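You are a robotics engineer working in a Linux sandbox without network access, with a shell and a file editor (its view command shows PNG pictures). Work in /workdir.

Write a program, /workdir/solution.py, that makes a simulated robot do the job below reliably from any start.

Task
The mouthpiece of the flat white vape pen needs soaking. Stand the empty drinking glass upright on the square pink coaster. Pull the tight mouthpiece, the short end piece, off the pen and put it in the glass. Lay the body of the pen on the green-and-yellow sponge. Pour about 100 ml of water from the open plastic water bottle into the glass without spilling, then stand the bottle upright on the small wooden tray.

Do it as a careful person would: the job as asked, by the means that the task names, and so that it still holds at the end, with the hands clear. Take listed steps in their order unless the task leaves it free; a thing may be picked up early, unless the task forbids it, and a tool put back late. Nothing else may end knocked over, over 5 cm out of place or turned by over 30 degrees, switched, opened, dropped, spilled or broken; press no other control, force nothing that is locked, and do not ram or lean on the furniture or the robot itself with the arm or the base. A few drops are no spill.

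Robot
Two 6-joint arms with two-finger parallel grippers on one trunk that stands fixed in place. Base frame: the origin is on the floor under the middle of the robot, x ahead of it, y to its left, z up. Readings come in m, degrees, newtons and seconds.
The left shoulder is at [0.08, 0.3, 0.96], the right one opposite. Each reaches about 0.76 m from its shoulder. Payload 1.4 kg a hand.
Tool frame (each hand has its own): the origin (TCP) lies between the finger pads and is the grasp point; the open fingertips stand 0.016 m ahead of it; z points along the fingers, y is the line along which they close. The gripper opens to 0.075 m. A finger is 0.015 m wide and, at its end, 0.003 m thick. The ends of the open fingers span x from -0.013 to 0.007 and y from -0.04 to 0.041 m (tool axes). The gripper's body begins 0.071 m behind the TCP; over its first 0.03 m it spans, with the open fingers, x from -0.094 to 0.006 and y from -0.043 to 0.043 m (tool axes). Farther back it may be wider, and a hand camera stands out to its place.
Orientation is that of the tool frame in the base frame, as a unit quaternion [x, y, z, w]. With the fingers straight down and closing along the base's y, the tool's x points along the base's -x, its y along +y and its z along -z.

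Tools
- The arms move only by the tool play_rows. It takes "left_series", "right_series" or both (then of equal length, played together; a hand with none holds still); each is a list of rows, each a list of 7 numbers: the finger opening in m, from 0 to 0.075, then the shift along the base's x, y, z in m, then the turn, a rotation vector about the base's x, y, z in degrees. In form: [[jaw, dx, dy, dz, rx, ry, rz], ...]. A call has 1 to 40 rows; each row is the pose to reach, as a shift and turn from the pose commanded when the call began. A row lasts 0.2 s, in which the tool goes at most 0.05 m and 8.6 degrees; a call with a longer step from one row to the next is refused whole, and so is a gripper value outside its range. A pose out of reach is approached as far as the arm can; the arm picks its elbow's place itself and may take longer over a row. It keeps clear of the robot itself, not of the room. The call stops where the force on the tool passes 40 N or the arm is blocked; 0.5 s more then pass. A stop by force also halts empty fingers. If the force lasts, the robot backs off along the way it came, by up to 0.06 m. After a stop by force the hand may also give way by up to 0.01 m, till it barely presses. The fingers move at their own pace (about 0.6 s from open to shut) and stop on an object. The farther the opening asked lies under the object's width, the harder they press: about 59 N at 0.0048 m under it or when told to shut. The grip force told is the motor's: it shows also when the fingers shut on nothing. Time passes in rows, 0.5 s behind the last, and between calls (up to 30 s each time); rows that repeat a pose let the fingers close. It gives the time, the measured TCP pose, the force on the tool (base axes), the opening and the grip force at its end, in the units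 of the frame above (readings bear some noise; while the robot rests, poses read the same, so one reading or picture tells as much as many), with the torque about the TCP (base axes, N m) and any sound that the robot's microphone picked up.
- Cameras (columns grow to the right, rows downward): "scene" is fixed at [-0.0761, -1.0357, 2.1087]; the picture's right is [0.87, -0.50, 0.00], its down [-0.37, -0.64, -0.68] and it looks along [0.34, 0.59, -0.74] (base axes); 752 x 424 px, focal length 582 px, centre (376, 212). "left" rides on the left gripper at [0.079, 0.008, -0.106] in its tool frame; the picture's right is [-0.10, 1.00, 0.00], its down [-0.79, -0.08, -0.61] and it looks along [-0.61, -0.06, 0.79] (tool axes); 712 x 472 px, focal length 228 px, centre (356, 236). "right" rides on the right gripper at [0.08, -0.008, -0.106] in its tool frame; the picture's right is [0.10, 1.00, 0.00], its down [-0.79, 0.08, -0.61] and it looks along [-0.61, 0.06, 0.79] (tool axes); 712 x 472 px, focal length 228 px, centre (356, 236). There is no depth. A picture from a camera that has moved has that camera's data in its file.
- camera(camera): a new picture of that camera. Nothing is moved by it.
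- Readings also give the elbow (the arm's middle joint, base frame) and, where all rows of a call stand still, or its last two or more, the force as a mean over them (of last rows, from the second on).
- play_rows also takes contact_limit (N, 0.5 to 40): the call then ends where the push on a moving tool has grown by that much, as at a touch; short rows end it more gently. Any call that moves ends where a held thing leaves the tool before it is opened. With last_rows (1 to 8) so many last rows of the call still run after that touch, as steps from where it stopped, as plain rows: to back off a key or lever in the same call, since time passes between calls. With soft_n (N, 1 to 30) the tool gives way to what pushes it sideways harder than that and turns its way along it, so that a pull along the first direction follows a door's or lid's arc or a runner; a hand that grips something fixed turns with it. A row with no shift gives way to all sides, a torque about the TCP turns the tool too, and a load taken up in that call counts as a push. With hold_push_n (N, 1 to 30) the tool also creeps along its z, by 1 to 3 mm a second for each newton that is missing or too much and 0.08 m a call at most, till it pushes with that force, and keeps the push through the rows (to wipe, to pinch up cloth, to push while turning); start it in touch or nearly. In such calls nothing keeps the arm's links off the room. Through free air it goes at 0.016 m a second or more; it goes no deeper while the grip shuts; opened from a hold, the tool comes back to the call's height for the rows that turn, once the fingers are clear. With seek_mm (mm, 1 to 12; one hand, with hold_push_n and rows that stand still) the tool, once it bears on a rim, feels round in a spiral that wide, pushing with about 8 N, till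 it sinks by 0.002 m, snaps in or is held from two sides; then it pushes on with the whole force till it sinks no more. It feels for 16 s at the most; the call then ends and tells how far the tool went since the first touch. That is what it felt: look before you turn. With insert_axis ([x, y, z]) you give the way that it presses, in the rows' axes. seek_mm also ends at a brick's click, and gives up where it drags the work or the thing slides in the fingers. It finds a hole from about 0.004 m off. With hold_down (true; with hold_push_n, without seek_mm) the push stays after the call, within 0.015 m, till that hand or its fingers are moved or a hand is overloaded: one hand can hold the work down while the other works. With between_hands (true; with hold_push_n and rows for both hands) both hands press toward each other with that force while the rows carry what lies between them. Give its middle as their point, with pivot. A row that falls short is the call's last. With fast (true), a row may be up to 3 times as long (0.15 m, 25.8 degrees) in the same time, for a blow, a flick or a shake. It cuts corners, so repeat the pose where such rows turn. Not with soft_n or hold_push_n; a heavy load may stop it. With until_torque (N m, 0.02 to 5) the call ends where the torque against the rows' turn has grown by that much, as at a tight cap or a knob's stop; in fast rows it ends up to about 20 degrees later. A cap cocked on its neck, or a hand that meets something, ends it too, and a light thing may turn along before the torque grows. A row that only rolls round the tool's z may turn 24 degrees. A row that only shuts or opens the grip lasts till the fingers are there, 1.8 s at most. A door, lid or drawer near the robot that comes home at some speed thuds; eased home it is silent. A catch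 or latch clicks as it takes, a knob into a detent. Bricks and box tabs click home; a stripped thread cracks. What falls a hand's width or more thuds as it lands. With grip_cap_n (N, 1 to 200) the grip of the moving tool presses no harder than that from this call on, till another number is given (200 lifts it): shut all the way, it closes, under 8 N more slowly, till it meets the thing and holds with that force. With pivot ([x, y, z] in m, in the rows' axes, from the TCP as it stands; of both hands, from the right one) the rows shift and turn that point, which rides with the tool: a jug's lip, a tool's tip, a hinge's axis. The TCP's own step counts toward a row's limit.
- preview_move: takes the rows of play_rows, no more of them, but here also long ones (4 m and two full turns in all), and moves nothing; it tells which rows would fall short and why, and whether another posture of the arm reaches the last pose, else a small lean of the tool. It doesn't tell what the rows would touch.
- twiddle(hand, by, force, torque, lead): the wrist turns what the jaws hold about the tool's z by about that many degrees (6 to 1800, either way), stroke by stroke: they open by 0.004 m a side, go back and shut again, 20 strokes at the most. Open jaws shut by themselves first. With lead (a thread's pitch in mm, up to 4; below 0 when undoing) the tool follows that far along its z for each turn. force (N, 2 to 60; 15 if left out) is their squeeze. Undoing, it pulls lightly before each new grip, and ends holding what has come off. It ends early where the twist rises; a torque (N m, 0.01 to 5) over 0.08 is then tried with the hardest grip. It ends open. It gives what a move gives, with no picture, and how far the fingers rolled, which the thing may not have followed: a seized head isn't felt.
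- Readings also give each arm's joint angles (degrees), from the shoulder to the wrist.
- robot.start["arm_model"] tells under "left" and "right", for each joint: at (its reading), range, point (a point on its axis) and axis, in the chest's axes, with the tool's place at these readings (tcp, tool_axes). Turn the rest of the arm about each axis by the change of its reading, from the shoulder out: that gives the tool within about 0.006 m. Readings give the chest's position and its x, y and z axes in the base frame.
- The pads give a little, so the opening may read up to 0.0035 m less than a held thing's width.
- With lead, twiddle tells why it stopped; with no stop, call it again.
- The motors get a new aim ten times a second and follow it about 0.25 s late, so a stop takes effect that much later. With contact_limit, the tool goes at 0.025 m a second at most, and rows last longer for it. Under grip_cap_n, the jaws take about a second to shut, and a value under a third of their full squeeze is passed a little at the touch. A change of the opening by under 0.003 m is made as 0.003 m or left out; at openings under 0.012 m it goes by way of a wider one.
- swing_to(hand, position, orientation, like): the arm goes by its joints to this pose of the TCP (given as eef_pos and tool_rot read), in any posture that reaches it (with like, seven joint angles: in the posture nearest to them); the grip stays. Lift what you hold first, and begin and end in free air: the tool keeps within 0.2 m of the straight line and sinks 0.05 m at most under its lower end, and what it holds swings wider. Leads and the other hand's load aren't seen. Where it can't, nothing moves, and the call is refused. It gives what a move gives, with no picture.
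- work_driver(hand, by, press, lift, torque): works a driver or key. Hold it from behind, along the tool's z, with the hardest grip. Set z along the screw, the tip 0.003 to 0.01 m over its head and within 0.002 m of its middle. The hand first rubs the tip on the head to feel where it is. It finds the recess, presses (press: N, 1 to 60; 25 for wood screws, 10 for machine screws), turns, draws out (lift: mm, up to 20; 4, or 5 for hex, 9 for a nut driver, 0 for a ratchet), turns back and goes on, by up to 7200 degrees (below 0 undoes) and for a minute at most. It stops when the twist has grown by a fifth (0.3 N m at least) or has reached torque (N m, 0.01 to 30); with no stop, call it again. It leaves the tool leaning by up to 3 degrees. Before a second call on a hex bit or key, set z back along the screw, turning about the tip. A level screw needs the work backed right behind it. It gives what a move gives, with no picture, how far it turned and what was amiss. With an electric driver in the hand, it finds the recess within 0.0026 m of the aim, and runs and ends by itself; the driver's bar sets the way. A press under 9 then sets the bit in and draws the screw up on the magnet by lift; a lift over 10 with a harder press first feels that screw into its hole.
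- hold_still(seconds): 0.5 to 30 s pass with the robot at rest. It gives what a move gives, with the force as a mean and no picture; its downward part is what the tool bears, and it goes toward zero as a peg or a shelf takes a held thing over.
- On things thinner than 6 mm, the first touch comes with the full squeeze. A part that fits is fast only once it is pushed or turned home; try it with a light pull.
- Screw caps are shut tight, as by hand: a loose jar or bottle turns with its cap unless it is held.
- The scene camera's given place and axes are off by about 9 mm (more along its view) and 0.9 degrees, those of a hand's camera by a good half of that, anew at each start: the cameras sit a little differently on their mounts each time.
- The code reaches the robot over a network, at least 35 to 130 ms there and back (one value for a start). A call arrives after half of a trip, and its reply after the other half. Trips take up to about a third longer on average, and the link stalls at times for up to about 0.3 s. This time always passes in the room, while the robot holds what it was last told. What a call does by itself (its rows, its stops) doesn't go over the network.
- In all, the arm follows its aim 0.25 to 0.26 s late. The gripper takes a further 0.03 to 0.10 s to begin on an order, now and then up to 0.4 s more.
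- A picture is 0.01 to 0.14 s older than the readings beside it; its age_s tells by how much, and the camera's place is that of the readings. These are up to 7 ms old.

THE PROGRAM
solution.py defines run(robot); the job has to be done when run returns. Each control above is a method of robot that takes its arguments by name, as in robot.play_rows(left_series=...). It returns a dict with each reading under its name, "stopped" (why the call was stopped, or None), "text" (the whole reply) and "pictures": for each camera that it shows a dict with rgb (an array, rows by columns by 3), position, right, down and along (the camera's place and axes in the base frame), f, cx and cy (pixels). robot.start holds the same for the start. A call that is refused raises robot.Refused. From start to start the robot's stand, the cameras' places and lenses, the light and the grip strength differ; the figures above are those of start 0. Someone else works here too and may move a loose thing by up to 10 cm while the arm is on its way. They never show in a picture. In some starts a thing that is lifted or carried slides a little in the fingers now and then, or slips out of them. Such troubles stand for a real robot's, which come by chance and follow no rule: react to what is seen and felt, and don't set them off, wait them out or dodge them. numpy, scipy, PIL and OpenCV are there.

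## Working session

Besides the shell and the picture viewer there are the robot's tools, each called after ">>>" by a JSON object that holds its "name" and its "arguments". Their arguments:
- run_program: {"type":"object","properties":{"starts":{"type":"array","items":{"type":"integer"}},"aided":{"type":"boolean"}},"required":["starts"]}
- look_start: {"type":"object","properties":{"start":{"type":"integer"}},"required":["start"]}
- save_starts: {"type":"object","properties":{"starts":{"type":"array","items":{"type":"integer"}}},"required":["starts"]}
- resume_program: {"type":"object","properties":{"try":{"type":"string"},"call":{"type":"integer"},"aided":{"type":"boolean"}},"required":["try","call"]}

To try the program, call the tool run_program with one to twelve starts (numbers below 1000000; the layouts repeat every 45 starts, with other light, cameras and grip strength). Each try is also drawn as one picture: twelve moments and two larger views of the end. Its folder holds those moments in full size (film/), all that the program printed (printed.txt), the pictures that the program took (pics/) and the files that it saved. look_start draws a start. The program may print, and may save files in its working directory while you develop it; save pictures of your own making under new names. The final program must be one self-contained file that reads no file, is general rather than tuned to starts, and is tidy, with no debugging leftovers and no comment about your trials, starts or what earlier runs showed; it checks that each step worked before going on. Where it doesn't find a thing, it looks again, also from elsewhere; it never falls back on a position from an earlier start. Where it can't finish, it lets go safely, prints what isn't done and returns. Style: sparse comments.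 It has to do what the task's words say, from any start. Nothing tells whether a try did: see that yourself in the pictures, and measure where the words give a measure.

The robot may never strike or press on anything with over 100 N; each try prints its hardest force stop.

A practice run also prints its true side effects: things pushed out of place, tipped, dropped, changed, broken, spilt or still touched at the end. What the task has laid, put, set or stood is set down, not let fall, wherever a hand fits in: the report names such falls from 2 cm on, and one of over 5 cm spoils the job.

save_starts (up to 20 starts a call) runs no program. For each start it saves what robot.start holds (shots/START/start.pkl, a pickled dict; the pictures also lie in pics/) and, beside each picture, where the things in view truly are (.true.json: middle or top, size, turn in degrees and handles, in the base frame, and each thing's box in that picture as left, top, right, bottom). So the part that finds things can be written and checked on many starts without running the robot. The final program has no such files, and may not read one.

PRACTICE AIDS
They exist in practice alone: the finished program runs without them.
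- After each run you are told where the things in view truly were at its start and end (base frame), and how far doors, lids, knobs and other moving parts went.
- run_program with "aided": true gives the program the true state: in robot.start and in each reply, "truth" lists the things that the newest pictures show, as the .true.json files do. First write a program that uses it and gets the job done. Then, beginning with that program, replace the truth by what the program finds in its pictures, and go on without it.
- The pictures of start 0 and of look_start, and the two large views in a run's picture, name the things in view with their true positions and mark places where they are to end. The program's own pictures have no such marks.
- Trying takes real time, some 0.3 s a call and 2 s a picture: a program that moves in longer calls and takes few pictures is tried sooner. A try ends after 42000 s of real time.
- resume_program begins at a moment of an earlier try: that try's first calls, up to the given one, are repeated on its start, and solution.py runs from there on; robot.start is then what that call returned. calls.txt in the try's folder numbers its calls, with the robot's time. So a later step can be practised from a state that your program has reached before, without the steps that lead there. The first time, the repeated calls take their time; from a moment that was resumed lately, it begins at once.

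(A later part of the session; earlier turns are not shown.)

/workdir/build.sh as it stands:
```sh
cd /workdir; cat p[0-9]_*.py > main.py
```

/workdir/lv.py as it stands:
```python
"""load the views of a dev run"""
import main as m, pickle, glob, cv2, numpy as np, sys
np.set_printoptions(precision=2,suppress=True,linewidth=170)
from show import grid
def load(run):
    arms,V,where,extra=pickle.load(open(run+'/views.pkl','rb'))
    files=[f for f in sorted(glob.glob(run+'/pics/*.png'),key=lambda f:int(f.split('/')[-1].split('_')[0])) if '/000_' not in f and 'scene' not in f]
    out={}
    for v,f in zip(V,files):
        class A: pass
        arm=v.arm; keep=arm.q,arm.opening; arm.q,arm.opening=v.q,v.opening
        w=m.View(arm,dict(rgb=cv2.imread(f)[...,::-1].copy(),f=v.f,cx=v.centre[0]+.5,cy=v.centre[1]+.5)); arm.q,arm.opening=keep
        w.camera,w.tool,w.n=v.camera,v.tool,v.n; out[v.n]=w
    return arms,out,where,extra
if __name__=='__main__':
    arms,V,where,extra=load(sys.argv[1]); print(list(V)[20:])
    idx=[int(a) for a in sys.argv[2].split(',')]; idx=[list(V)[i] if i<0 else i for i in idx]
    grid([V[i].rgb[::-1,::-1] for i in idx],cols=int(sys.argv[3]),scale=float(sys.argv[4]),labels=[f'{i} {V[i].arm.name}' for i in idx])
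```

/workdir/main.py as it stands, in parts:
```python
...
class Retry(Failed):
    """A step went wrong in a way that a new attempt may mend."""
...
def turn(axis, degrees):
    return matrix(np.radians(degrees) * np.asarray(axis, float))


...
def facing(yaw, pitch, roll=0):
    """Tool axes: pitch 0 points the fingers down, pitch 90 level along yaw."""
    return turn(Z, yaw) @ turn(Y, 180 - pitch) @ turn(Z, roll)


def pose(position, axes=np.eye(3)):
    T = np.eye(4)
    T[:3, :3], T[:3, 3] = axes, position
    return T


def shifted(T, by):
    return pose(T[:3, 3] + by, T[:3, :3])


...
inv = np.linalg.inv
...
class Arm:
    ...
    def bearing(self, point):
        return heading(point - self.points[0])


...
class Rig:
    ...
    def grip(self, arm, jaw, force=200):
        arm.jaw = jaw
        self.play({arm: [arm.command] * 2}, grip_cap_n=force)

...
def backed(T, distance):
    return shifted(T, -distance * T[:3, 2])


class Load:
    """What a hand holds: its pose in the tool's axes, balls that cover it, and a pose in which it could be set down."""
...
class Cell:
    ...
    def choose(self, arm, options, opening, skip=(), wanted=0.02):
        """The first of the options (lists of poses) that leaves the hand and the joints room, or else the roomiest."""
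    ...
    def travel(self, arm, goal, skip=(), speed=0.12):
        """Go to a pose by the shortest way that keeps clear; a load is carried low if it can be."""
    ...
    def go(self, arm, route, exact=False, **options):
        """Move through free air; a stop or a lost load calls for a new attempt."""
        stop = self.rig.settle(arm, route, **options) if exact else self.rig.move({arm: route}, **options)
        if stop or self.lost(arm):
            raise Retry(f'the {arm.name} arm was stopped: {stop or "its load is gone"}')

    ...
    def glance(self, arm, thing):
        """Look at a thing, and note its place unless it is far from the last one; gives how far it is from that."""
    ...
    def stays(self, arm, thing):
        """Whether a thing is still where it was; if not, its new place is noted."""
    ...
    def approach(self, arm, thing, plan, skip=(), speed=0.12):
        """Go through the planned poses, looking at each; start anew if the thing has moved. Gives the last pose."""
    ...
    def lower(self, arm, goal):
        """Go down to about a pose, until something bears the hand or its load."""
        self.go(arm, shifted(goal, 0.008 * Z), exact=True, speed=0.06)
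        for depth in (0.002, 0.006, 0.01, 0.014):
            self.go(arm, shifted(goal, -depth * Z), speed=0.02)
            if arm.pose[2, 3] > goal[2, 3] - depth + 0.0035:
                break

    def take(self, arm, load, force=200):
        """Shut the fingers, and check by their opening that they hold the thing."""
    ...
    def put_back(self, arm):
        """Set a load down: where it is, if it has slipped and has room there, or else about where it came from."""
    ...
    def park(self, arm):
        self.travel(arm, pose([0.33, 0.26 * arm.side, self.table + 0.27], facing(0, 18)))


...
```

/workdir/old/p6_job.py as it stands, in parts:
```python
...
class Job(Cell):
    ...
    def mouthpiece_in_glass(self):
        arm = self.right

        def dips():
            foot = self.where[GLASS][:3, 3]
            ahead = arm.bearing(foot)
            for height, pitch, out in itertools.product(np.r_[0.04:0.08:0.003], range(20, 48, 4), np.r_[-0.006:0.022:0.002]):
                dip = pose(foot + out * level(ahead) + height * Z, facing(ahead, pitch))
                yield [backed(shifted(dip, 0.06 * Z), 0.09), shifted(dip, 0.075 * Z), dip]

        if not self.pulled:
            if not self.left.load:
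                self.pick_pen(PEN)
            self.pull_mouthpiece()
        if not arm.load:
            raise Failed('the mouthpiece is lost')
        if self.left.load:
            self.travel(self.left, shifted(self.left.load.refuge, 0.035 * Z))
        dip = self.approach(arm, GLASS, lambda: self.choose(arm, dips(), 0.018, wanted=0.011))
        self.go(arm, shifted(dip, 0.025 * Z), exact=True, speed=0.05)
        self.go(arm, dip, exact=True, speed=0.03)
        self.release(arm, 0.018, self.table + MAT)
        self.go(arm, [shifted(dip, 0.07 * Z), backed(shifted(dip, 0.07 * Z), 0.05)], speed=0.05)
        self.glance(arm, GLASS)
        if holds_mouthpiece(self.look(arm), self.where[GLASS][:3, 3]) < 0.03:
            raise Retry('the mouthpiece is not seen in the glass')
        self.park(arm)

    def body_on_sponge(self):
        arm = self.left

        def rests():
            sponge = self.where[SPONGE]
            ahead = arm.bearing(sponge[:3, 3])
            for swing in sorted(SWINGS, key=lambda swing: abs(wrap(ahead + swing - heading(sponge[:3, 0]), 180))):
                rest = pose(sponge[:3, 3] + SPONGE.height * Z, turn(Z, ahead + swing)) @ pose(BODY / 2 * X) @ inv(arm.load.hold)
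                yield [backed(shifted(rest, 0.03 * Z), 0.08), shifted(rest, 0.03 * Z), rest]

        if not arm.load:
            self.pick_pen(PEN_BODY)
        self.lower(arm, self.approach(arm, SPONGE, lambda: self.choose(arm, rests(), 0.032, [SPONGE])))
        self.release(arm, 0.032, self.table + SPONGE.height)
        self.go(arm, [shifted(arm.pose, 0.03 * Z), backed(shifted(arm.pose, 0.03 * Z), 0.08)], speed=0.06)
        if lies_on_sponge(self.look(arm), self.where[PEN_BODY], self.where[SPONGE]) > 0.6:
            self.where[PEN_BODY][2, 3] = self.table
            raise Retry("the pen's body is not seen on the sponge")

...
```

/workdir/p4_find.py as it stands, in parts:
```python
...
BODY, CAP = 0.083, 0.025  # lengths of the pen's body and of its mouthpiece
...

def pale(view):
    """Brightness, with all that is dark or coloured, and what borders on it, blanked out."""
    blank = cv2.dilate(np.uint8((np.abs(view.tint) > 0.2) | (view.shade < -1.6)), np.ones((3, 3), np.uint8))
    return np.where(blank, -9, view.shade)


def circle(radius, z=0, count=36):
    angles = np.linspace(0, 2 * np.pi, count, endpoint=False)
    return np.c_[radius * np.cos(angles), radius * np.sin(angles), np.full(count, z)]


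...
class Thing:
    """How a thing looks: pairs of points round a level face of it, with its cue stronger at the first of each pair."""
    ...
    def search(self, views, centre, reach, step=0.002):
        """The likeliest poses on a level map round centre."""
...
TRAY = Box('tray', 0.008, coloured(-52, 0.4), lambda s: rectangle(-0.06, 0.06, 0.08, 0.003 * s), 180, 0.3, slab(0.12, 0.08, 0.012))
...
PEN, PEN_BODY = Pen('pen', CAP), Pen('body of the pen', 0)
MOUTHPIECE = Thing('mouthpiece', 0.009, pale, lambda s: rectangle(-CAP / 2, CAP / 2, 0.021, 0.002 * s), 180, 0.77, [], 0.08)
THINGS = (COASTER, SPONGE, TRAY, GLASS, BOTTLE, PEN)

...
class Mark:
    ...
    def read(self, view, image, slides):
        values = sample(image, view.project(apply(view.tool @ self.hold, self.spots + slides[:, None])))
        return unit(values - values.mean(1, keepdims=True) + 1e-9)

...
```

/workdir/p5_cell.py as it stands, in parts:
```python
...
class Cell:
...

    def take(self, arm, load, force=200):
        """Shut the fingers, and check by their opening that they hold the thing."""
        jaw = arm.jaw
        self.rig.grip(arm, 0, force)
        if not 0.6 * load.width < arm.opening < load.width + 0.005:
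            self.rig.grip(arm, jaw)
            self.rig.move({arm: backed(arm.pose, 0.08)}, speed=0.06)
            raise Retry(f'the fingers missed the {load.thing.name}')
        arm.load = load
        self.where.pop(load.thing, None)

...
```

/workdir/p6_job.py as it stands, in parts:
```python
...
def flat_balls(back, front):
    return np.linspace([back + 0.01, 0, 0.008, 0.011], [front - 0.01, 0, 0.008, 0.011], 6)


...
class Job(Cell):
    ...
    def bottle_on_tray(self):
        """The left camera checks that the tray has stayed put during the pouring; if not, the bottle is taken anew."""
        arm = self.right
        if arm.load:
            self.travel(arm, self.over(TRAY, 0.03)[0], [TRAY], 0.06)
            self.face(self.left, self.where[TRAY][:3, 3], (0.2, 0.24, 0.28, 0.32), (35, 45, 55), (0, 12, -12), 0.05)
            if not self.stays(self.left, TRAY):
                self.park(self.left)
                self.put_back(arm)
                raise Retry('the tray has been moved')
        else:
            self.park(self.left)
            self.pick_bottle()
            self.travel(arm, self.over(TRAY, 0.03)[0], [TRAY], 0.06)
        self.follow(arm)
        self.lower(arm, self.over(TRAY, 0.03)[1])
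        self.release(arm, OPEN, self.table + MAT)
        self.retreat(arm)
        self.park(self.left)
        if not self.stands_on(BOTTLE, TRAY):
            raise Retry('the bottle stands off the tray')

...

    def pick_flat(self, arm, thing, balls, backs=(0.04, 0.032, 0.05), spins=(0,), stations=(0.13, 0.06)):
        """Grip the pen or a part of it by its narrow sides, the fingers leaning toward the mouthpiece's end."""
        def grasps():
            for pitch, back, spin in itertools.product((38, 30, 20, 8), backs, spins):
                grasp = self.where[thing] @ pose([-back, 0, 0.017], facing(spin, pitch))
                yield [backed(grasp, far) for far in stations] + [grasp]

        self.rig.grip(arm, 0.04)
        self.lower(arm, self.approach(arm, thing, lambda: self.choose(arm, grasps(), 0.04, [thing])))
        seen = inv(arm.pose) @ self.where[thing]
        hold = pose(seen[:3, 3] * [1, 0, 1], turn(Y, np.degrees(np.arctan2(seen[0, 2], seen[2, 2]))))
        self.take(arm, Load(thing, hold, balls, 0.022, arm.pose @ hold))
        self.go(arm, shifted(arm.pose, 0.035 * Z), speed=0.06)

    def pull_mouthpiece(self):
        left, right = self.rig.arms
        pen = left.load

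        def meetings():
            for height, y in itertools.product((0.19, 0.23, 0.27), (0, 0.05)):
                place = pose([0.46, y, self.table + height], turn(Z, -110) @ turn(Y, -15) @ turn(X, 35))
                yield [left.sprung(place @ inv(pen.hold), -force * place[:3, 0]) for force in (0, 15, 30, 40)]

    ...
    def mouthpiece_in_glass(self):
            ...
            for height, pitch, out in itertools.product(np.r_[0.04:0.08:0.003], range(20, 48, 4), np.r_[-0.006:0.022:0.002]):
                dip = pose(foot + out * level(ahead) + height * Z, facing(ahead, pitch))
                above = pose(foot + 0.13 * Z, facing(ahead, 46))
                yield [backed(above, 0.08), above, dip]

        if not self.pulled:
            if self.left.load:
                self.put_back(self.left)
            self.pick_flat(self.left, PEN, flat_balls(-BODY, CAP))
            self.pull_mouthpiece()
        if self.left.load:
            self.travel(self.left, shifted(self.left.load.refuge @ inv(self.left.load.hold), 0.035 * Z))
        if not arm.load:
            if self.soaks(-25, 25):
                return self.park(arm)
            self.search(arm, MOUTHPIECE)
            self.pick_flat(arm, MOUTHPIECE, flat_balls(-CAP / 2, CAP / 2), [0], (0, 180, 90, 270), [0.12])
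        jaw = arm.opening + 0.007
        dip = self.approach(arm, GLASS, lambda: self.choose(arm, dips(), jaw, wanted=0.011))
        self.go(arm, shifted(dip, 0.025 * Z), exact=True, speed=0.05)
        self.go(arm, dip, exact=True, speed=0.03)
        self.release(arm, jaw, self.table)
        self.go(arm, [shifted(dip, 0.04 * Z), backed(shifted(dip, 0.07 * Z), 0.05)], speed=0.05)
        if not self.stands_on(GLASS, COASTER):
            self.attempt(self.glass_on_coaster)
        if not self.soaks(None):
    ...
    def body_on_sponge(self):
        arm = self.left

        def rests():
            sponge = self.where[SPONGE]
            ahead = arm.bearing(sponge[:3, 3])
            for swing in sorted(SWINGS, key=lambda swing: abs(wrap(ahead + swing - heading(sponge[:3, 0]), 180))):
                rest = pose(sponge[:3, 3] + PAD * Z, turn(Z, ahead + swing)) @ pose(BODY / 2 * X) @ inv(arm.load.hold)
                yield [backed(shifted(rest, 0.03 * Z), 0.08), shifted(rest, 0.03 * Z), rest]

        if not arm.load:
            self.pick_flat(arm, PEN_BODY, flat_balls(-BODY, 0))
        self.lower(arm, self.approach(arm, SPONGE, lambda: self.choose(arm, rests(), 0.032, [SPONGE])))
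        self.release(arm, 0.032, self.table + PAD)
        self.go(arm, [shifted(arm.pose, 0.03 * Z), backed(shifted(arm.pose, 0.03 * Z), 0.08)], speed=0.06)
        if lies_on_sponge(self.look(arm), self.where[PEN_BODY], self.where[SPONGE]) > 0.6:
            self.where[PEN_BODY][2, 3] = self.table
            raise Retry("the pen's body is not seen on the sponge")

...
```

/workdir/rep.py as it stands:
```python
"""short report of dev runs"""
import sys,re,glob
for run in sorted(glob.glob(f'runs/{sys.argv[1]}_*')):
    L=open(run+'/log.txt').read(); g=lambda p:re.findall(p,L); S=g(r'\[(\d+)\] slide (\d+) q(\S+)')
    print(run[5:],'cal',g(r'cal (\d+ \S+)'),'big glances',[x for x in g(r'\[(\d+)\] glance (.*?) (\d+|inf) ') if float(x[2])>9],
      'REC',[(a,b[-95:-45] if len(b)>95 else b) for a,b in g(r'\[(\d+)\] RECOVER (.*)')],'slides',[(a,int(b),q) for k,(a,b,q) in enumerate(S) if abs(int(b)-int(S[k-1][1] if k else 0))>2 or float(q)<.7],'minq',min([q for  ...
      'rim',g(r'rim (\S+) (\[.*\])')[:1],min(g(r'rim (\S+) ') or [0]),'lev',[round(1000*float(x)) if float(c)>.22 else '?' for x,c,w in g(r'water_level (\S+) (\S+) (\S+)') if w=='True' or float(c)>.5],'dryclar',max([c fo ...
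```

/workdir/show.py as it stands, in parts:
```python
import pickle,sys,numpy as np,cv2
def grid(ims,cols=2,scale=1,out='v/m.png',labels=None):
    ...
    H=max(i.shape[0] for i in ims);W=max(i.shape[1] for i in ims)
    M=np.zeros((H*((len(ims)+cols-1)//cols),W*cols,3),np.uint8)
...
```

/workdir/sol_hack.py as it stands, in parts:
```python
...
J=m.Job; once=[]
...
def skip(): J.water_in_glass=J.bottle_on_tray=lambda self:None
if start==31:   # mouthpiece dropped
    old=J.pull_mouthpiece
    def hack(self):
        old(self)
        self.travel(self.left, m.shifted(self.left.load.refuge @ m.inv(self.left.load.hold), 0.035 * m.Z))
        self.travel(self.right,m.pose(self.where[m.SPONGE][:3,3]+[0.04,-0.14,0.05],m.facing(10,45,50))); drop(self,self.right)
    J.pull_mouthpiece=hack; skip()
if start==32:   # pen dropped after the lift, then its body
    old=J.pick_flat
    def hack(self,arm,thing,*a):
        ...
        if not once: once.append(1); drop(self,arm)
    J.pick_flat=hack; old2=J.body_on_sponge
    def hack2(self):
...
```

```bash
cd /workdir; python - <<'E'
s=open('p4_find.py').read()
a=s.index('def pale(view):'); b=s.index('def circle(')
s=s[:a]+'''def fine_detail(view):
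    """Faint edges, with all that is dark, coloured or harsh, and what borders on it, blanked out."""
    smooth = cv2.GaussianBlur(view.shade, (0, 0), 0.7)
    detail = cv2.GaussianBlur(np.abs(smooth - cv2.GaussianBlur(smooth, (0, 0), 2)), (0, 0), 1.5)
    blank = cv2.dilate(np.uint8((np.abs(view.tint) > 0.2) | (view.shade < -1.3) | (detail > 0.15)), np.ones((9, 9), np.uint8))
    return np.where(blank, 9, np.tanh(detail / 0.04))


'''+s[b:]
old=s[s.index("MOUTHPIECE = Thing("):s.index("THINGS = ")]
s=s.replace(old,"""MOUTHPIECE = Thing('mouthpiece', 0.007, fine_detail, lambda s: np.stack([circle(0.011), circle(0.03)], 1), 0, 0.7, [], 0.4,
                   free=(1, 1, 0, 0, 0, 0))
""")
open('p4_find.py','w').write(s)

s=open('p6_job.py').read()
a=s.index('    def pick_flat('); b=s.index('    def pull_mouthpiece(')
s=s[:a]+'''    def take_flat(self, arm, thing, place, balls, width):
        """Shut the fingers on a flat thing, which centres it between them, and lift it."""
        seen = inv(arm.pose) @ place
        hold = pose(seen[:3, 3] * [1, 0, 1], turn(Y, np.degrees(np.arctan2(seen[0, 2], seen[2, 2]))))
        self.take(arm, Load(thing, hold, balls, width, arm.pose @ hold))
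        self.go(arm, shifted(arm.pose, 0.035 * Z), speed=0.06)

    def pick_pen(self, thing):
        """Grip the pen or its body by the narrow sides, the fingers leaning toward the mouthpiece's end."""
        arm = self.left

        def grasps():
            for pitch, back in itertools.product((38, 30, 20, 8), (0.04, 0.032, 0.05)):
                grasp = self.where[thing] @ pose([-back, 0, 0.017], facing(0, pitch))
                yield [backed(grasp, 0.13), backed(grasp, 0.06), grasp]

        self.rig.grip(arm, 0.04)
        self.lower(arm, self.approach(arm, thing, lambda: self.choose(arm, grasps(), 0.04, [thing])))
        self.take_flat(arm, thing, self.where[thing], flat_balls(-BODY, thing.front), 0.022)

    def pick_mouthpiece(self):
        """Pick it up after a fall; however it lies, the shutting fingers square it up."""
        arm = self.right
        self.search(arm, MOUTHPIECE)
        spot = self.where[MOUTHPIECE][:3, 3]
        grasps = (pose(spot, turn(Z, arm.bearing(spot) + swing)) @ pose([-0.005, 0, 0.017], facing(0, pitch))
                  for swing in SWINGS for pitch in (25, 15, 5))
        above, grasp = self.choose(arm, ([backed(grasp, 0.08), grasp] for grasp in grasps), 0.055)
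        self.rig.grip(arm, 0.055)
        self.travel(arm, above)
        self.lower(arm, grasp)
        self.rig.grip(arm, 0)
        self.take_flat(arm, MOUTHPIECE, self.where[MOUTHPIECE], np.array([(0, 0, 0.008, 0.012)]), np.clip(arm.opening, 0.012, CAP))

'''+s[b:]
s=s.replace("self.pick_flat(self.left, PEN, flat_balls(-BODY, CAP))","self.pick_pen(PEN)")
s=s.replace("self.pick_flat(arm, PEN_BODY, flat_balls(-BODY, 0))","self.pick_pen(PEN_BODY)")
a=s.index("            self.search(arm, MOUTHPIECE)\n            self.pick_flat"); b=s.index("        jaw = arm.opening + 0.007")
s=s[:a]+"            self.pick_mouthpiece()\n"+s[b:]
s=s.replace("""            if not self.stays(self.left, TRAY):
                self.park(self.left)
                self.put_back(arm)
                raise Retry('the tray has been moved')
""","""            known = self.where[TRAY]
            if self.glance(self.left, TRAY) > 0.013:
                self.park(self.left)
                self.put_back(arm)
                raise Retry('the tray has been moved')
            self.where[TRAY] = known
""")
open('p6_job.py','w').write(s)
h=open('sol_hack.py').read()
h=h.replace("if start==31: ","if start in(31,34,35,36): ").replace("old=J.pick_flat","old=J.take_flat").replace("J.pick_flat=","J.take_flat=")
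h=h.replace("[0.04,-0.14,0.05],m.facing(10,45,50)","{31:[0.04,-0.14,0.05],34:[0.0,-0.12,0.06],35:[0.03,-0.17,0.07],36:[-0.01,-0.1,0.04]}[start],m.facing(10,45,{31:50,34:0,35:80,36:-30}[start])")
open('sol_hack.py','w').write(h)
E
sh build.sh; cp sol_hack.py solution.py; python -c "import main"; grep -n "pick_flat\|stays" p*.py
```

```text
p5_cell.py:188:    def stays(self, arm, thing):
p6_job.py:285:        if not self.dry and not self.stays(self.left, GLASS):
p6_job.py:351:        raise Failed('the level in the glass stays too low')
```

>>> {"name": "run_program", "arguments": {"starts": [31,34,35], "aided": true}}

```text
start 31: the program ran to its end; ended at 246 s after 158 calls; force stops 0; side effects: vape/cap is still touched; picture: runs/029_start31/film.png
truly, at the start (base frame, m): drinking glass middle [0.53, -0.22, 0.796], turned -90.0 degrees; coaster middle [0.66, -0.1, 0.752], turned -90.0 degrees; vape pen middle [0.509, 0.282, 0.756], turned 68.0 degrees; vape mouthpiece middle [0.559, 0.262, 0.756], turned 68.0 degrees; sponge middle [0.5, -0.09, 0.766]; water bottle middle [0.67, -0.26, 0.856], turned -90.0 degrees; wooden tray middle [0.53, -0.35, 0.756], turned 0.0 degrees; end of the coiled cable middle [0.446, 0.368, 0.756], turned -79.0 degrees; studio headphones middle [0.532, 0.095, 0.792], turned -66.0 degrees; headphone cable middle [0.443, 0.3, 0.655]; chequered mouse pad middle [0.584, 0.522, 0.751], turned -91.0 degrees; B5 piano key middle [0.705, 0.306, 0.792], turned to -0.0 degrees (shut 0.0, open 3.0); A5 piano key middle [0.706, 0.331, 0.792], turned to -0.0 degrees (shut 0.0, open 3.0); computer mouse middle [0.554, 0.563, 0.763], turned -89.0 degrees; G5 piano key middle [0.707, 0.357, 0.792], turned to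 -0.0 degrees (shut 0.0, open 3.0); C6 piano key middle [0.714, 0.285, 0.792], turned to -0.0 degrees (shut 0.0, open 3.0)
truly, at the end (base frame, m): drinking glass middle [0.663, -0.097, 0.8], turned -84.0 degrees; coaster middle [0.66, -0.1, 0.752], turned -90.0 degrees; vape pen middle [0.509, 0.281, 0.756], turned 68.0 degrees; vape mouthpiece middle [0.33, -0.26, 1.009], turned -135.0 degrees; sponge middle [0.5, -0.09, 0.766]; water bottle middle [0.67, -0.26, 0.856], turned -90.0 degrees; wooden tray middle [0.53, -0.35, 0.756], turned 0.0 degrees; end of the coiled cable middle [0.446, 0.368, 0.756], turned -79.0 degrees; studio headphones middle [0.532, 0.095, 0.792], turned -66.0 degrees; headphone cable middle [0.443, 0.3, 0.655]; B5 piano key middle [0.705, 0.306, 0.792], turned to -0.0 degrees (shut 0.0, open 3.0); A5 piano key middle [0.706, 0.331, 0.792], turned to -0.0 degrees (shut 0.0, open 3.0); C6 piano key middle [0.714, 0.285, 0.792], turned to -0.0 degrees (shut 0.0, open 3.0)
truly, parts that move: B5 piano key turns from 0 (shut) to 3 (open) degrees: -0 at the start, -0 to -0 on the way, -0 at the end; A5 piano key turns from 0 (shut) to 3 (open) degrees: -0 at the start, -0 to -0 on the way, -0 at the end; G5 piano key turns from 0 (shut) to 3 (open) degrees: -0 at the start, -0 to -0 on the way, -0 at the end; C6 piano key turns from 0 (shut) to 3 (open) degrees: -0 at the start, -0 to -0 on the way, -0 at the end; menu mouse button slides from 0 (shut) to 1 (open) mm: -0 at the start, -0 to -0 on the way, -0 at the end; main mouse button slides from 0 (shut) to 1 (open) mm: -0 at the start, -0 to -0 on the way, -0 at the end; E5 piano key turns from 0 (shut) to 3 (open) degrees: -0 at the start, -0 to -0 on the way, -0 at the end; F5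 piano key turns from 0 (shut) to 3 (open) degrees: -0 at the start, -0 to -0 on the way, -0 at the end
/workdir/runs/029_start31
Not done: putting the mouthpiece in the glass, laying the pen's body on the sponge, pouring the water, standing the bottle on the tray (the right hand has no room or reach)

start 34: the program ran to its end; ended at 203 s after 130 calls; force stops 0; side effects: none; picture: runs/029_start34/film.png
truly, at the start (base frame, m): drinking glass middle [0.48, -0.17, 0.796], turned -90.0 degrees; coaster middle [0.61, -0.05, 0.752], turned -90.0 degrees; vape pen middle [0.459, 0.332, 0.756], turned 68.0 degrees; vape mouthpiece middle [0.509, 0.312, 0.756], turned 68.0 degrees; sponge middle [0.45, -0.04, 0.766]; water bottle middle [0.62, -0.21, 0.856], turned -90.0 degrees; wooden tray middle [0.48, -0.3, 0.756], turned 0.0 degrees; end of the coiled cable middle [0.396, 0.418, 0.756], turned -79.0 degrees; studio headphones middle [0.482, 0.145, 0.792], turned -66.0 degrees; headphone cable middle [0.393, 0.35, 0.655]; B5 piano key middle [0.655, 0.356, 0.792], turned to -0.0 degrees (shut 0.0, open 3.0); C6 piano key middle [0.664, 0.335, 0.792], turned to -0.0 degrees (shut 0.0, open 3.0); A5 piano key middle [0.656, 0.381, 0.792], turned to -0.0 degrees (shut 0.0, open 3.0); G5 piano key middle [0.657, 0.407, 0.792], turned to -0.0 degrees (shut 0.0, open 3.0); F5 piano key middle [0.657, 0.432, 0.792], turned to -0.0 degrees (shut 0.0, open 3.0); coiled headphone cable middle [0.684, 0.325, 0.758]
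truly, at the end (base frame, m): drinking glass middle [0.613, -0.052, 0.8], turned -89.0 degrees; coaster middle [0.61, -0.05, 0.752], turned -90.0 degrees; vape pen middle [0.461, 0.33, 0.756], turned 68.0 degrees; vape mouthpiece middle [0.42, -0.151, 0.756], turned -166.0 degrees; sponge middle [0.45, -0.04, 0.766]; water bottle middle [0.62, -0.21, 0.856], turned -90.0 degrees; wooden tray middle [0.48, -0.3, 0.756], turned 0.0 degrees; studio headphones middle [0.482, 0.145, 0.792], turned -66.0 degrees; end of the coiled cable middle [0.396, 0.418, 0.756], turned -79.0 degrees; headphone cable middle [0.393, 0.35, 0.655]; B5 piano key middle [0.655, 0.356, 0.792], turned to -0.0 degrees (shut 0.0, open 3.0); C6 piano key middle [0.664, 0.335, 0.792], turned to -0.0 degrees (shut 0.0, open 3.0); A5 piano key middle [0.656, 0.381, 0.792], turned to -0.0 degrees (shut 0.0, open 3.0); G5 piano key middle [0.657, 0.407, 0.792], turned to -0.0 degrees (shut 0.0, open 3.0); F5 piano key middle [0.657, 0.432, 0.792], turned to -0.0 degrees (shut 0.0, open 3.0); A sharp 5 piano key middle [0.692, 0.366, 0.798], turned to -0.0 degrees (shut 0.0, open 3.0)
truly, parts that move: B5 piano key turns from 0 (shut) to 3 (open) degrees: -0 at the start, -0 to -0 on the way, -0 at the end; C6 piano key turns from 0 (shut) to 3 (open) degrees: -0 at the start, -0 to -0 on the way, -0 at the end; A5 piano key turns from 0 (shut) to 3 (open) degrees: -0 at the start, -0 to -0 on the way, -0 at the end; G5 piano key turns from 0 (shut) to 3 (open) degrees: -0 at the start, -0 to -0 on the way, -0 at the end; F5 piano key turns from 0 (shut) to 3 (open) degrees: -0 at the start, -0 to -0 on the way, -0 at the end; E5 piano key turns from 0 (shut) to 3 (open) degrees: -0 at the start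, -0 to -0 on the way, -0 at the end; D5 piano key turns from 0 (shut) to 3 (open) degrees: -0 at the start, -0 to -0 on the way, -0 at the end; C5 piano key turns from 0 (shut) to 3 (open) degrees: -0 at the start, -0 to -0 on the way, -0 at the end
/workdir/runs/029_start34
Not done: putting the mouthpiece in the glass, laying the pen's body on the sponge, pouring the water, standing the bottle on the tray (the mouthpiece is not to be seen)

start 35: the program ran to its end; ended at 211 s after 144 calls; force stops 0; side effects: none; picture: runs/029_start35/film.png
truly, at the start (base frame, m): drinking glass middle [0.48, -0.22, 0.796], turned -90.0 degrees; coaster middle [0.61, -0.1, 0.752], turned -90.0 degrees; vape pen middle [0.459, 0.282, 0.756], turned 68.0 degrees; vape mouthpiece middle [0.509, 0.262, 0.756], turned 68.0 degrees; sponge middle [0.45, -0.09, 0.766]; water bottle middle [0.62, -0.26, 0.856], turned -90.0 degrees; wooden tray middle [0.48, -0.35, 0.756], turned 0.0 degrees; end of the coiled cable middle [0.396, 0.368, 0.756], turned -79.0 degrees; studio headphones middle [0.482, 0.095, 0.792], turned -66.0 degrees; headphone cable middle [0.393, 0.3, 0.655]; B5 piano key middle [0.655, 0.306, 0.792], turned to -0.0 degrees (shut 0.0, open 3.0); A5 piano key middle [0.656, 0.331, 0.792], turned to -0.0 degrees (shut 0.0, open 3.0); G5 piano key middle [0.657, 0.357, 0.792], turned to -0.0 degrees (shut 0.0, open 3.0); C6 piano key middle [0.664, 0.285, 0.792], turned to -0.0 degrees (shut 0.0, open 3.0); F5 piano key middle [0.657, 0.382, 0.792], turned to -0.0 degrees (shut 0.0, open 3.0); chequered mouse pad middle [0.534, 0.522, 0.751], turned -91.0 degrees
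truly, at the end (base frame, m): drinking glass middle [0.61, -0.1, 0.8], turned -85.0 degrees; coaster middle [0.61, -0.1, 0.752], turned -90.0 degrees; vape pen middle [0.446, -0.09, 0.788], turned -16.0 degrees; sponge middle [0.45, -0.09, 0.766]; water bottle middle [0.62, -0.26, 0.856], turned -90.0 degrees; wooden tray middle [0.48, -0.35, 0.756], turned 0.0 degrees; studio headphones middle [0.482, 0.095, 0.792], turned -66.0 degrees; headphone cable middle [0.393, 0.3, 0.655]; B5 piano key middle [0.655, 0.306, 0.792], turned to -0.0 degrees (shut 0.0, open 3.0); A5 piano key middle [0.656, 0.331, 0.792], turned to -0.0 degrees (shut 0.0, open 3.0); C6 piano key middle [0.664, 0.285, 0.792], turned to -0.0 degrees (shut 0.0, open 3.0); G5 piano key middle [0.657, 0.357, 0.792], turned to -0.0 degrees (shut 0.0, open 3.0); F5 piano key middle [0.657, 0.382, 0.792], turned to -0.0 degrees (shut 0.0, open 3.0); E5 piano key middle [0.659, 0.401, 0.792], turned to -0.0 degrees (shut 0.0, open 3.0); chequered mouse pad middle [0.534, 0.522, 0.751], turned -91.0 degrees; A sharp 5 piano key middle [0.692, 0.316, 0.798], turned to -0.0 degrees (shut 0.0, open 3.0)
truly, parts that move: B5 piano key turns from 0 (shut) to 3 (open) degrees: -0 at the start, -0 to -0 on the way, -0 at the end; A5 piano key turns from 0 (shut) to 3 (open) degrees: -0 at the start, -0 to -0 on the way, -0 at the end; G5 piano key turns from 0 (shut) to 3 (open) degrees: -0 at the start, -0 to -0 on the way, -0 at the end; C6 piano key turns from 0 (shut) to 3 (open) degrees: -0 at the start, -0 to -0 on the way, -0 at the end; F5 piano key turns from 0 (shut) to 3 (open) degrees: -0 at the start, -0 to -0 on the way, -0 at the end; E5 piano key turns from 0 (shut) to 3 (open) degrees: -0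 at the start, -0 to -0 on the way, -0 at the end; D5 piano key turns from 0 (shut) to 3 (open) degrees: -0 at the start, -0 to -0 on the way, -0 at the end; menu mouse button slides from 0 (shut) to 1 (open) mm: -0 at the start, -0 to -0 on the way, -0 at the end
/workdir/runs/029_start35
```

```bash
cd /workdir; for s in 31 34 35; do echo == $s; sed -n '/pull /,$p' runs/029_start$s/log.txt | grep -v " move l\|File\|^   " | grep "mouthpiece\|grip r\|RECOVER\|Failed" | cut -c1-130; done; sed -n '/find mouthpiece/,$p' runs/029_start35/log.txt | grep "move r" | head -16 | cut -c1-120; python lv.py runs/029_start34 -12,-11,-10,-9 2 0.8 >/dev/null
```

```text
== 31
[87] grip r (0.04,) o39.9 [ 540. -231.  798.] F [-4. -0.  1.]
[88] grip r (0,) o0.0 [ 541. -232.  798.] F [-3.  0.  1.]
[89] RECOVER the right arm was stopped: its load is gone
[90] grip r (0.037000000000000005,) o37.0 [ 526. -234.  812.] F [ 3.  1. -2.]
[95] holds_mouthpiece 0.0278
[98] holds_mouthpiece 0.0216
[104] find mouthpiece 3 (593 -210 749 h0) [0.83, 0.38, 0.3]
[105] grip r (0.055,) o55.0 [ 474. -244.  941.] F [5. 0. 1.]
[113] grip r (0,) o31.5 [ 589. -212.  765.] F [1. 0. 4.]
[114] grip r (0, 200) o31.7 [ 591. -212.  765.] F [-1. -0.  4.]
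[115] grip r (0,) o31.7 [ 591. -212.  765.] F [ 0. -0.  4.]
[116] RECOVER the fingers missed the mouthpiece
[120] holds_mouthpiece 0.0278
[123] holds_mouthpiece 0.0216
[129] find mouthpiece 3 None [0.46, 0.16, 0.12]
[135] find mouthpiece 3 None [0.48, 0.41, -0.01]
[141] find mouthpiece 3 None [0.48, 0.12, 0.07]
[147] find mouthpiece 3 (660 -281 749 h0) [0.71, 0.06, 0.01]
main.Failed: the right hand has no room or reach
== 34
[86] grip r (0.04,) o40.0 [ 449. -160.  809.] F [ 0. -1.  2.]
[87] grip r (0,) o0.0 [ 449. -160.  809.] F [-0. -1.  2.]
[88] RECOVER the right arm was stopped: its load is gone
[89] grip r (0.037000000000000005,) o37.0 [ 434. -163.  822.] F [ 2. -0. -2.]
[94] holds_mouthpiece 0.0
[97] holds_mouthpiece 0.0
[103] find mouthpiece 3 None [0.69, 0.69, -0.03]
[109] find mouthpiece 3 None [0.19, 0.16, 0.14]
[115] find mouthpiece 3 None [0.5, 0.37, 0.17]
[121] find mouthpiece 3 None [0.25, 0.16, 0.11]
main.Failed: the mouthpiece is not to be seen
== 35
[89] grip r (0.04,) o40.0 [ 478. -262.  819.] F [-2.  1.  2.]
[90] grip r (0,) o0.0 [ 478. -262.  819.] F [-3.  1.  1.]
[91] RECOVER the right arm was stopped: its load is gone
[92] grip r (0.037000000000000005,) o37.0 [ 461. -264.  832.] F [ 3. -0. -2.]
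[97] holds_mouthpiece 0.0
[100] holds_mouthpiece 0.0
[106] find mouthpiece 3 (512 -258 752 h0) [0.91, 0.65, 0.29]
[107] grip r (0.055,) o55.0 [ 409. -270.  944.] F [ 0. -1. -2.]
[113] grip r (0,) o29.8 [ 507. -258.  763.] F [-3. -1.  6.]
[114] grip r (0, 200) o29.8 [ 507. -258.  763.] F [-4. -0.  5.]
[125] grip r (0.0368,) o36.5 [611. -97. 825.] F [ 4.  2. -1.]
[128] holds_mouthpiece 0.3241
[108] move r 2 [ 471. -261.  840.] off [-2.   0.5 -1.3] 0.5 F [-2. -2.  1.] o55.0 
[109] move r 1 [ 507. -259.  776.] off [-0.4 -0.6 -1.1] 0.4 F [-4. -0.  1.] o55.0 
[110] move r 1 [ 506. -258.  766.] off [-0.5  0.9 -0.3] 0.6 F [-1. -1.  1.] o55.0 
[111] move r 1 [ 507. -258.  764.] off [-0.   0.5  0.9] 0.1 F [0. 1. 4.] o55.0 
[112] move r 1 [ 507. -258.  763.] off [0.  0.3 4.5] 0.1 F [ 0. -1.  6.] o54.9 
[115] move r 1 [ 508. -258.  796.] off [ 1.1  0.4 -2.5] 0.4 F [ 2. -0. -2.] o29.8 
[116] move r 2 [ 554. -121.  935.] off [-1.1 -0.3 -2.7] 0.6 F [-4. -2. -4.] o29.7 
[118] move r 1 [611. -96. 883.] off [ 2.   1.6 -0.1] 0.1 F [-10.  -4.   0.] o29.7 
[120] move r 1 [607. -98. 847.] off [-2.8 -0.4 -2.9] 0.5 F [-15.  -5.  -2.] o29.7 
[121] move r 1 [611. -99. 849.] off [ 0.8 -1.2 -0.1] 0.4 F [-10.  -4.  -2.] o29.7 
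[122] move r 1 [609. -96. 822.] off [-1.2  1.8 -2.3] 0.6 F [-8. -4.  0.] o29.7 
[123] move r 1 [609. -99. 825.] off [-1.2 -1.3  0.5] 0.6 F [ 6.  1. -2.] o29.5 
[124] move r 1 [610. -98. 825.] off [0.2 0.1 0.6] 0.1 F [ 3.  1. -1.] o29.5 
[126] move r 2 [ 589. -106.  939.] off [ 1.  -0.4 -0.1] 0.5 F [-0. -0. -2.] o36.5 
[129] move r 2 [ 332. -260. 1023.] off [ 1.8 -0.4  1.2] 0.4 F [3. 1. 1.] o36.5 
[143] move r 2 [ 330. -260. 1021.] off [-0.2  0.3 -0.5] 0.1 F [2. 0. 1.] o36.5 
```

```bash
cd /workdir; python - <<'E'
s=open('p5_cell.py').read()
s=s.replace("def take(self, arm, load, force=200):","def take(self, arm, load, force=200, leeway=0.005):").replace("< load.width + 0.005:","< load.width + leeway:")
open('p5_cell.py','w').write(s)
s=open('p4_find.py').read()
s=s.replace("circle(0.03)], 1), 0, 0.7, [], 0.4,","circle(0.03)], 1), 0, 0.6, [], 0.4,")
open('p4_find.py','w').write(s)
s=open('p6_job.py').read()
s=s.replace("def take_flat(self, arm, thing, place, balls, width):","def take_flat(self, arm, thing, balls, width, **options):").replace("seen = inv(arm.pose) @ place","seen = inv(arm.pose) @ self.where[thing]")
s=s.replace("self.take(arm, Load(thing, hold, balls, width, arm.pose @ hold))","self.take(arm, Load(thing, hold, balls, width, arm.pose @ hold), **options)")
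s=s.replace("self.take_flat(arm, thing, self.where[thing], flat_balls","self.take_flat(arm, thing, flat_balls")
s=s.replace("""        self.rig.grip(arm, 0)
        self.take_flat(arm, MOUTHPIECE, self.where[MOUTHPIECE], np.array([(0, 0, 0.008, 0.012)]), np.clip(arm.opening, 0.012, CAP))
""","""        self.take_flat(arm, MOUTHPIECE, np.array([(0, 0, 0.008, 0.012)]), 0.012, leeway=0.023)
""")
s=s.replace("Pick it up after a fall; however it lies, the shutting fingers square it up.","Pick it up after a fall, with the fingers wide enough for any way that it may lie.")
open('p6_job.py','w').write(s)
E
sh build.sh; python -c "import main"
```

```text
(no output)
```

>>> {"name": "run_program", "arguments": {"starts": [31,34,33], "aided": true}}

```text
start 31: the program ran to its end; ended at 228 s after 141 calls; force stops 0; side effects: none; picture: runs/030_start31/film.png
truly, at the start (base frame, m): drinking glass middle [0.53, -0.22, 0.796], turned -90.0 degrees; coaster middle [0.66, -0.1, 0.752], turned -90.0 degrees; vape pen middle [0.509, 0.282, 0.756], turned 68.0 degrees; vape mouthpiece middle [0.559, 0.262, 0.756], turned 68.0 degrees; sponge middle [0.5, -0.09, 0.766]; water bottle middle [0.67, -0.26, 0.856], turned -90.0 degrees; wooden tray middle [0.53, -0.35, 0.756], turned 0.0 degrees; end of the coiled cable middle [0.446, 0.368, 0.756], turned -79.0 degrees; studio headphones middle [0.532, 0.095, 0.792], turned -66.0 degrees; headphone cable middle [0.443, 0.3, 0.655]; chequered mouse pad middle [0.584, 0.522, 0.751], turned -91.0 degrees; B5 piano key middle [0.705, 0.306, 0.792], turned to -0.0 degrees (shut 0.0, open 3.0); A5 piano key middle [0.706, 0.331, 0.792], turned to -0.0 degrees (shut 0.0, open 3.0); computer mouse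 middle [0.554, 0.563, 0.763], turned -89.0 degrees; G5 piano key middle [0.707, 0.357, 0.792], turned to -0.0 degrees (shut 0.0, open 3.0); C6 piano key middle [0.714, 0.285, 0.792], turned to -0.0 degrees (shut 0.0, open 3.0)
truly, at the end (base frame, m): drinking glass middle [0.663, -0.099, 0.8], turned -84.0 degrees; coaster middle [0.66, -0.1, 0.752], turned -90.0 degrees; vape pen middle [0.502, -0.094, 0.788], turned 34.0 degrees; sponge middle [0.501, -0.091, 0.766]; water bottle middle [0.67, -0.26, 0.856], turned -90.0 degrees; wooden tray middle [0.53, -0.35, 0.756], turned 0.0 degrees; end of the coiled cable middle [0.446, 0.368, 0.756], turned -79.0 degrees; studio headphones middle [0.532, 0.095, 0.792], turned -66.0 degrees; headphone cable middle [0.443, 0.3, 0.655]; B5 piano key middle [0.705, 0.306, 0.792], turned to -0.0 degrees (shut 0.0, open 3.0); A5 piano key middle [0.706, 0.331, 0.792], turned to -0.0 degrees (shut 0.0, open 3.0); C6 piano key middle [0.714, 0.285, 0.792], turned to -0.0 degrees (shut 0.0, open 3.0)
truly, parts that move: B5 piano key turns from 0 (shut) to 3 (open) degrees: -0 at the start, -0 to -0 on the way, -0 at the end; A5 piano key turns from 0 (shut) to 3 (open) degrees: -0 at the start, -0 to -0 on the way, -0 at the end; G5 piano key turns from 0 (shut) to 3 (open) degrees: -0 at the start, -0 to -0 on the way, -0 at the end; C6 piano key turns from 0 (shut) to 3 (open) degrees: -0 at the start, -0 to -0 on the way, -0 at the end; menu mouse button slides from 0 (shut) to 1 (open) mm: -0 at the start, -0 to -0 on the way, -0 at the end; main mouse button slides from 0 (shut) to 1 (open) mm: -0 at the start, -0 to -0 on the way, -0 at the end; E5 piano key turns from 0 (shut) to 3 (open) degrees: -0 at the start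, -0 to -0 on the way, -0 at the end; F5 piano key turns from 0 (shut) to 3 (open) degrees: -0 at the start, -0 to -0 on the way, -0 at the end
/workdir/runs/030_start31

start 34: the program ran to its end; ended at 228 s after 145 calls; force stops 0; side effects: none; picture: runs/030_start34/film.png
truly, at the start (base frame, m): drinking glass middle [0.48, -0.17, 0.796], turned -90.0 degrees; coaster middle [0.61, -0.05, 0.752], turned -90.0 degrees; vape pen middle [0.459, 0.332, 0.756], turned 68.0 degrees; vape mouthpiece middle [0.509, 0.312, 0.756], turned 68.0 degrees; sponge middle [0.45, -0.04, 0.766]; water bottle middle [0.62, -0.21, 0.856], turned -90.0 degrees; wooden tray middle [0.48, -0.3, 0.756], turned 0.0 degrees; end of the coiled cable middle [0.396, 0.418, 0.756], turned -79.0 degrees; studio headphones middle [0.482, 0.145, 0.792], turned -66.0 degrees; headphone cable middle [0.393, 0.35, 0.655]; B5 piano key middle [0.655, 0.356, 0.792], turned to -0.0 degrees (shut 0.0, open 3.0); C6 piano key middle [0.664, 0.335, 0.792], turned to -0.0 degrees (shut 0.0, open 3.0); A5 piano key middle [0.656, 0.381, 0.792], turned to -0.0 degrees (shut 0.0, open 3.0); G5 piano key middle [0.657, 0.407, 0.792], turned to -0.0 degrees (shut 0.0, open 3.0); F5 piano key middle [0.657, 0.432, 0.792], turned to -0.0 degrees (shut 0.0, open 3.0); coiled headphone cable middle [0.684, 0.325, 0.758]
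truly, at the end (base frame, m): drinking glass middle [0.613, -0.049, 0.8], turned -89.0 degrees; coaster middle [0.61, -0.05, 0.752], turned -90.0 degrees; vape pen middle [0.448, -0.04, 0.788], turned -10.0 degrees; sponge middle [0.45, -0.04, 0.766]; water bottle middle [0.62, -0.21, 0.856], turned -90.0 degrees; wooden tray middle [0.48, -0.3, 0.756], turned 0.0 degrees; studio headphones middle [0.482, 0.145, 0.792], turned -66.0 degrees; headphone cable middle [0.393, 0.35, 0.655]; B5 piano key middle [0.655, 0.356, 0.792], turned to -0.0 degrees (shut 0.0, open 3.0); C6 piano key middle [0.664, 0.335, 0.792], turned to -0.0 degrees (shut 0.0, open 3.0); A5 piano key middle [0.656, 0.381, 0.792], turned to -0.0 degrees (shut 0.0, open 3.0); G5 piano key middle [0.657, 0.407, 0.792], turned to -0.0 degrees (shut 0.0, open 3.0); F5 piano key middle [0.657, 0.432, 0.792], turned to -0.0 degrees (shut 0.0, open 3.0); A sharp 5 piano key middle [0.692, 0.366, 0.798], turned to -0.0 degrees (shut 0.0, open 3.0); E5 piano key middle [0.659, 0.451, 0.792], turned to -0.0 degrees (shut 0.0, open 3.0); coiled headphone cable middle [0.684, 0.325, 0.758]
truly, parts that move: B5 piano key turns from 0 (shut) to 3 (open) degrees: -0 at the start, -0 to -0 on the way, -0 at the end; C6 piano key turns from 0 (shut) to 3 (open) degrees: -0 at the start, -0 to -0 on the way, -0 at the end; A5 piano key turns from 0 (shut) to 3 (open) degrees: -0 at the start, -0 to -0 on the way, -0 at the end; G5 piano key turns from 0 (shut) to 3 (open) degrees: -0 at the start, -0 to -0 on the way, -0 at the end; F5 piano key turns from 0 (shut) to 3 (open) degrees: -0 at the start, -0 to -0 on the way, -0 at the end; E5 piano key turns from 0 (shut) to 3 (open) degrees: -0 at the start,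 -0 to -0 on the way, -0 at the end; D5 piano key turns from 0 (shut) to 3 (open) degrees: -0 at the start, -0 to -0 on the way, -0 at the end; C5 piano key turns from 0 (shut) to 3 (open) degrees: -0 at the start, -0 to -0 on the way, -0 at the end
/workdir/runs/030_start34

start 33: the program ran to its end; ended at 406 s after 372 calls; force stops 0; side effects: none; picture: runs/030_start33/film.png
truly, at the start (base frame, m): drinking glass middle [0.48, -0.22, 0.796], turned -90.0 degrees; coaster middle [0.61, -0.1, 0.752], turned -90.0 degrees; vape pen middle [0.459, 0.282, 0.756], turned 68.0 degrees; vape mouthpiece middle [0.509, 0.262, 0.756], turned 68.0 degrees; sponge middle [0.45, -0.09, 0.766]; water bottle middle [0.62, -0.26, 0.856], turned -90.0 degrees; wooden tray middle [0.48, -0.35, 0.756], turned 0.0 degrees; end of the coiled cable middle [0.396, 0.368, 0.756], turned -79.0 degrees; studio headphones middle [0.482, 0.095, 0.792], turned -66.0 degrees; headphone cable middle [0.393, 0.3, 0.655]; B5 piano key middle [0.655, 0.306, 0.792], turned to -0.0 degrees (shut 0.0, open 3.0); A5 piano key middle [0.656, 0.331, 0.792], turned to -0.0 degrees (shut 0.0, open 3.0); G5 piano key middle [0.657, 0.357, 0.792], turned to -0.0 degrees (shut 0.0, open 3.0); C6 piano key middle [0.664, 0.285, 0.792], turned to -0.0 degrees (shut 0.0, open 3.0); F5 piano key middle [0.657, 0.382, 0.792], turned to -0.0 degrees (shut 0.0, open 3.0); chequered mouse pad middle [0.534, 0.522, 0.751], turned -91.0 degrees
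truly, at the end (base frame, m): drinking glass middle [0.607, -0.101, 0.8], turned -86.0 degrees; coaster middle [0.61, -0.1, 0.752], turned -90.0 degrees; vape pen middle [0.445, -0.089, 0.788], turned -15.0 degrees; sponge middle [0.451, -0.091, 0.766]; water bottle middle [0.478, -0.349, 0.86], turned -55.0 degrees; wooden tray middle [0.48, -0.35, 0.756], turned 0.0 degrees; studio headphones middle [0.482, 0.095, 0.792], turned -66.0 degrees; headphone cable middle [0.393, 0.3, 0.655]; B5 piano key middle [0.655, 0.306, 0.792], turned to -0.0 degrees (shut 0.0, open 3.0); A5 piano key middle [0.656, 0.331, 0.792], turned to -0.0 degrees (shut 0.0, open 3.0); C6 piano key middle [0.664, 0.285, 0.792], turned to -0.0 degrees (shut 0.0, open 3.0); G5 piano key middle [0.657, 0.357, 0.792], turned to -0.0 degrees (shut 0.0, open 3.0); F5 piano key middle [0.657, 0.382, 0.792], turned to -0.0 degrees (shut 0.0, open 3.0); E5 piano key middle [0.659, 0.401, 0.792], turned to -0.0 degrees (shut 0.0, open 3.0); chequered mouse pad middle [0.534, 0.522, 0.751], turned -91.0 degrees; A sharp 5 piano key middle [0.692, 0.316, 0.798], turned to -0.0 degrees (shut 0.0, open 3.0)
truly, parts that move: B5 piano key turns from 0 (shut) to 3 (open) degrees: -0 at the start, -0 to -0 on the way, -0 at the end; A5 piano key turns from 0 (shut) to 3 (open) degrees: -0 at the start, -0 to -0 on the way, -0 at the end; G5 piano key turns from 0 (shut) to 3 (open) degrees: -0 at the start, -0 to -0 on the way, -0 at the end; C6 piano key turns from 0 (shut) to 3 (open) degrees: -0 at the start, -0 to -0 on the way, -0 at the end; F5 piano key turns from 0 (shut) to 3 (open) degrees: -0 at the start, -0 to -0 on the way, -0 at the end; E5 piano key turns from 0 (shut) to 3 (open) degrees: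 -0 at the start, -0 to -0 on the way, -0 at the end; D5 piano key turns from 0 (shut) to 3 (open) degrees: -0 at the start, -0 to -0 on the way, -0 at the end; C5 piano key turns from 0 (shut) to 3 (open) degrees: -0 at the start, -0 to -0 on the way, -0 at the end
/workdir/runs/030_start33
```

```bash
cd /workdir; cp main.py old/main_030.py; python rep.py 030 | cut -c1-900; grep "tilt\|water_level" runs/030_start33/log.txt | awk '{printf "%s ", ($2=="tilt"? "t"$3 : $3"/"$4)}'
```

```text
030_start31 cal ['462 0.26'] big glances [] REC [('93', 'the right arm was stopped: its load is gone')] slides [] minq 0.95 pull ['15'] white ['0.0309', '0.0216', '0.4568'] sponge ['0.0'] rim [] 0 lev [] dryclar 0 tilt [] /workdir/runs/030_start31
030_start33 cal ['393 0.26'] big glances [('313', 'tray', '39'), ('332', 'tray', '51')] REC [('202', 'fake slip'), ('328', 'the tray has been moved')] slides [] minq 0.89 pull ['15'] white ['0.1296'] sponge ['0.0'] rim [('0.38', '[-0.1 -0.2 -2. ]')] 0.36 lev ['?', 22, 26, 28, 27, 32, 32, 38, 38, 38, 38, 38, 38, 38, 38, 38, 38, 38, 38, 38, 38, 38, 38, 38, 42, 43] dryclar 0.09 tilt ['85.7'] /workdir/runs/030_start33
030_start34 cal ['399 0.26'] big glances [] REC [('92', 'the right arm was stopped: its load is gone')] slides [] minq 0.92 pull ['15'] white ['0.0', '0.0', '0.4815'] sponge ['0.0002'] rim [] 0 lev [] dryclar 0 tilt [] /workdir/runs/030_start34
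0.015/0.0 0.0345/0.06 t45.0 0.0485/0.09 t50.0 0.031/0.03 t54.5 0.057/0.03 t58.6 0.0325/0.05 t62.2 0.0305/0.05 t65.5 0.022/0.04 t68.4 0.0305/0.04 t71.1 0.054/0.04 t73.5 0.056/0.05 t75.6 0.051/0.03 t77.6 0.0155/0.04 t79.6 0.015/0.09 t81.6 0.0295/0.07 t83.6 0.022/0.66 t83.6 0.0255/0.54 t83.6 0.0275/0.31 t83.6 0.027/0.59 t83.6 0.0325/0.58 t84.6 0.0325/0.43 t84.6 0.038/1.02 0.038/1.03 t45.0 0.038/1.03 0.038/1.08 t49.0 0.038/1.04 t53.6 0.038/1.04 t57.7 0.0385/1.04 t61.5 0.038/1.06 t64.8 0.038/1.1 t67.8 0.038/1.1 t70.6 0.038/1.13 t73.0 0.0385/1.09 t75.2 0.038/1.13 t77.2 0.038/1.13 t79.2 0.038/1.19 t81.2 0.038/1.16 t83.2 0.0385/1.14 t85.2 0.042/1.17 t85.7 0.043/1.06 
```

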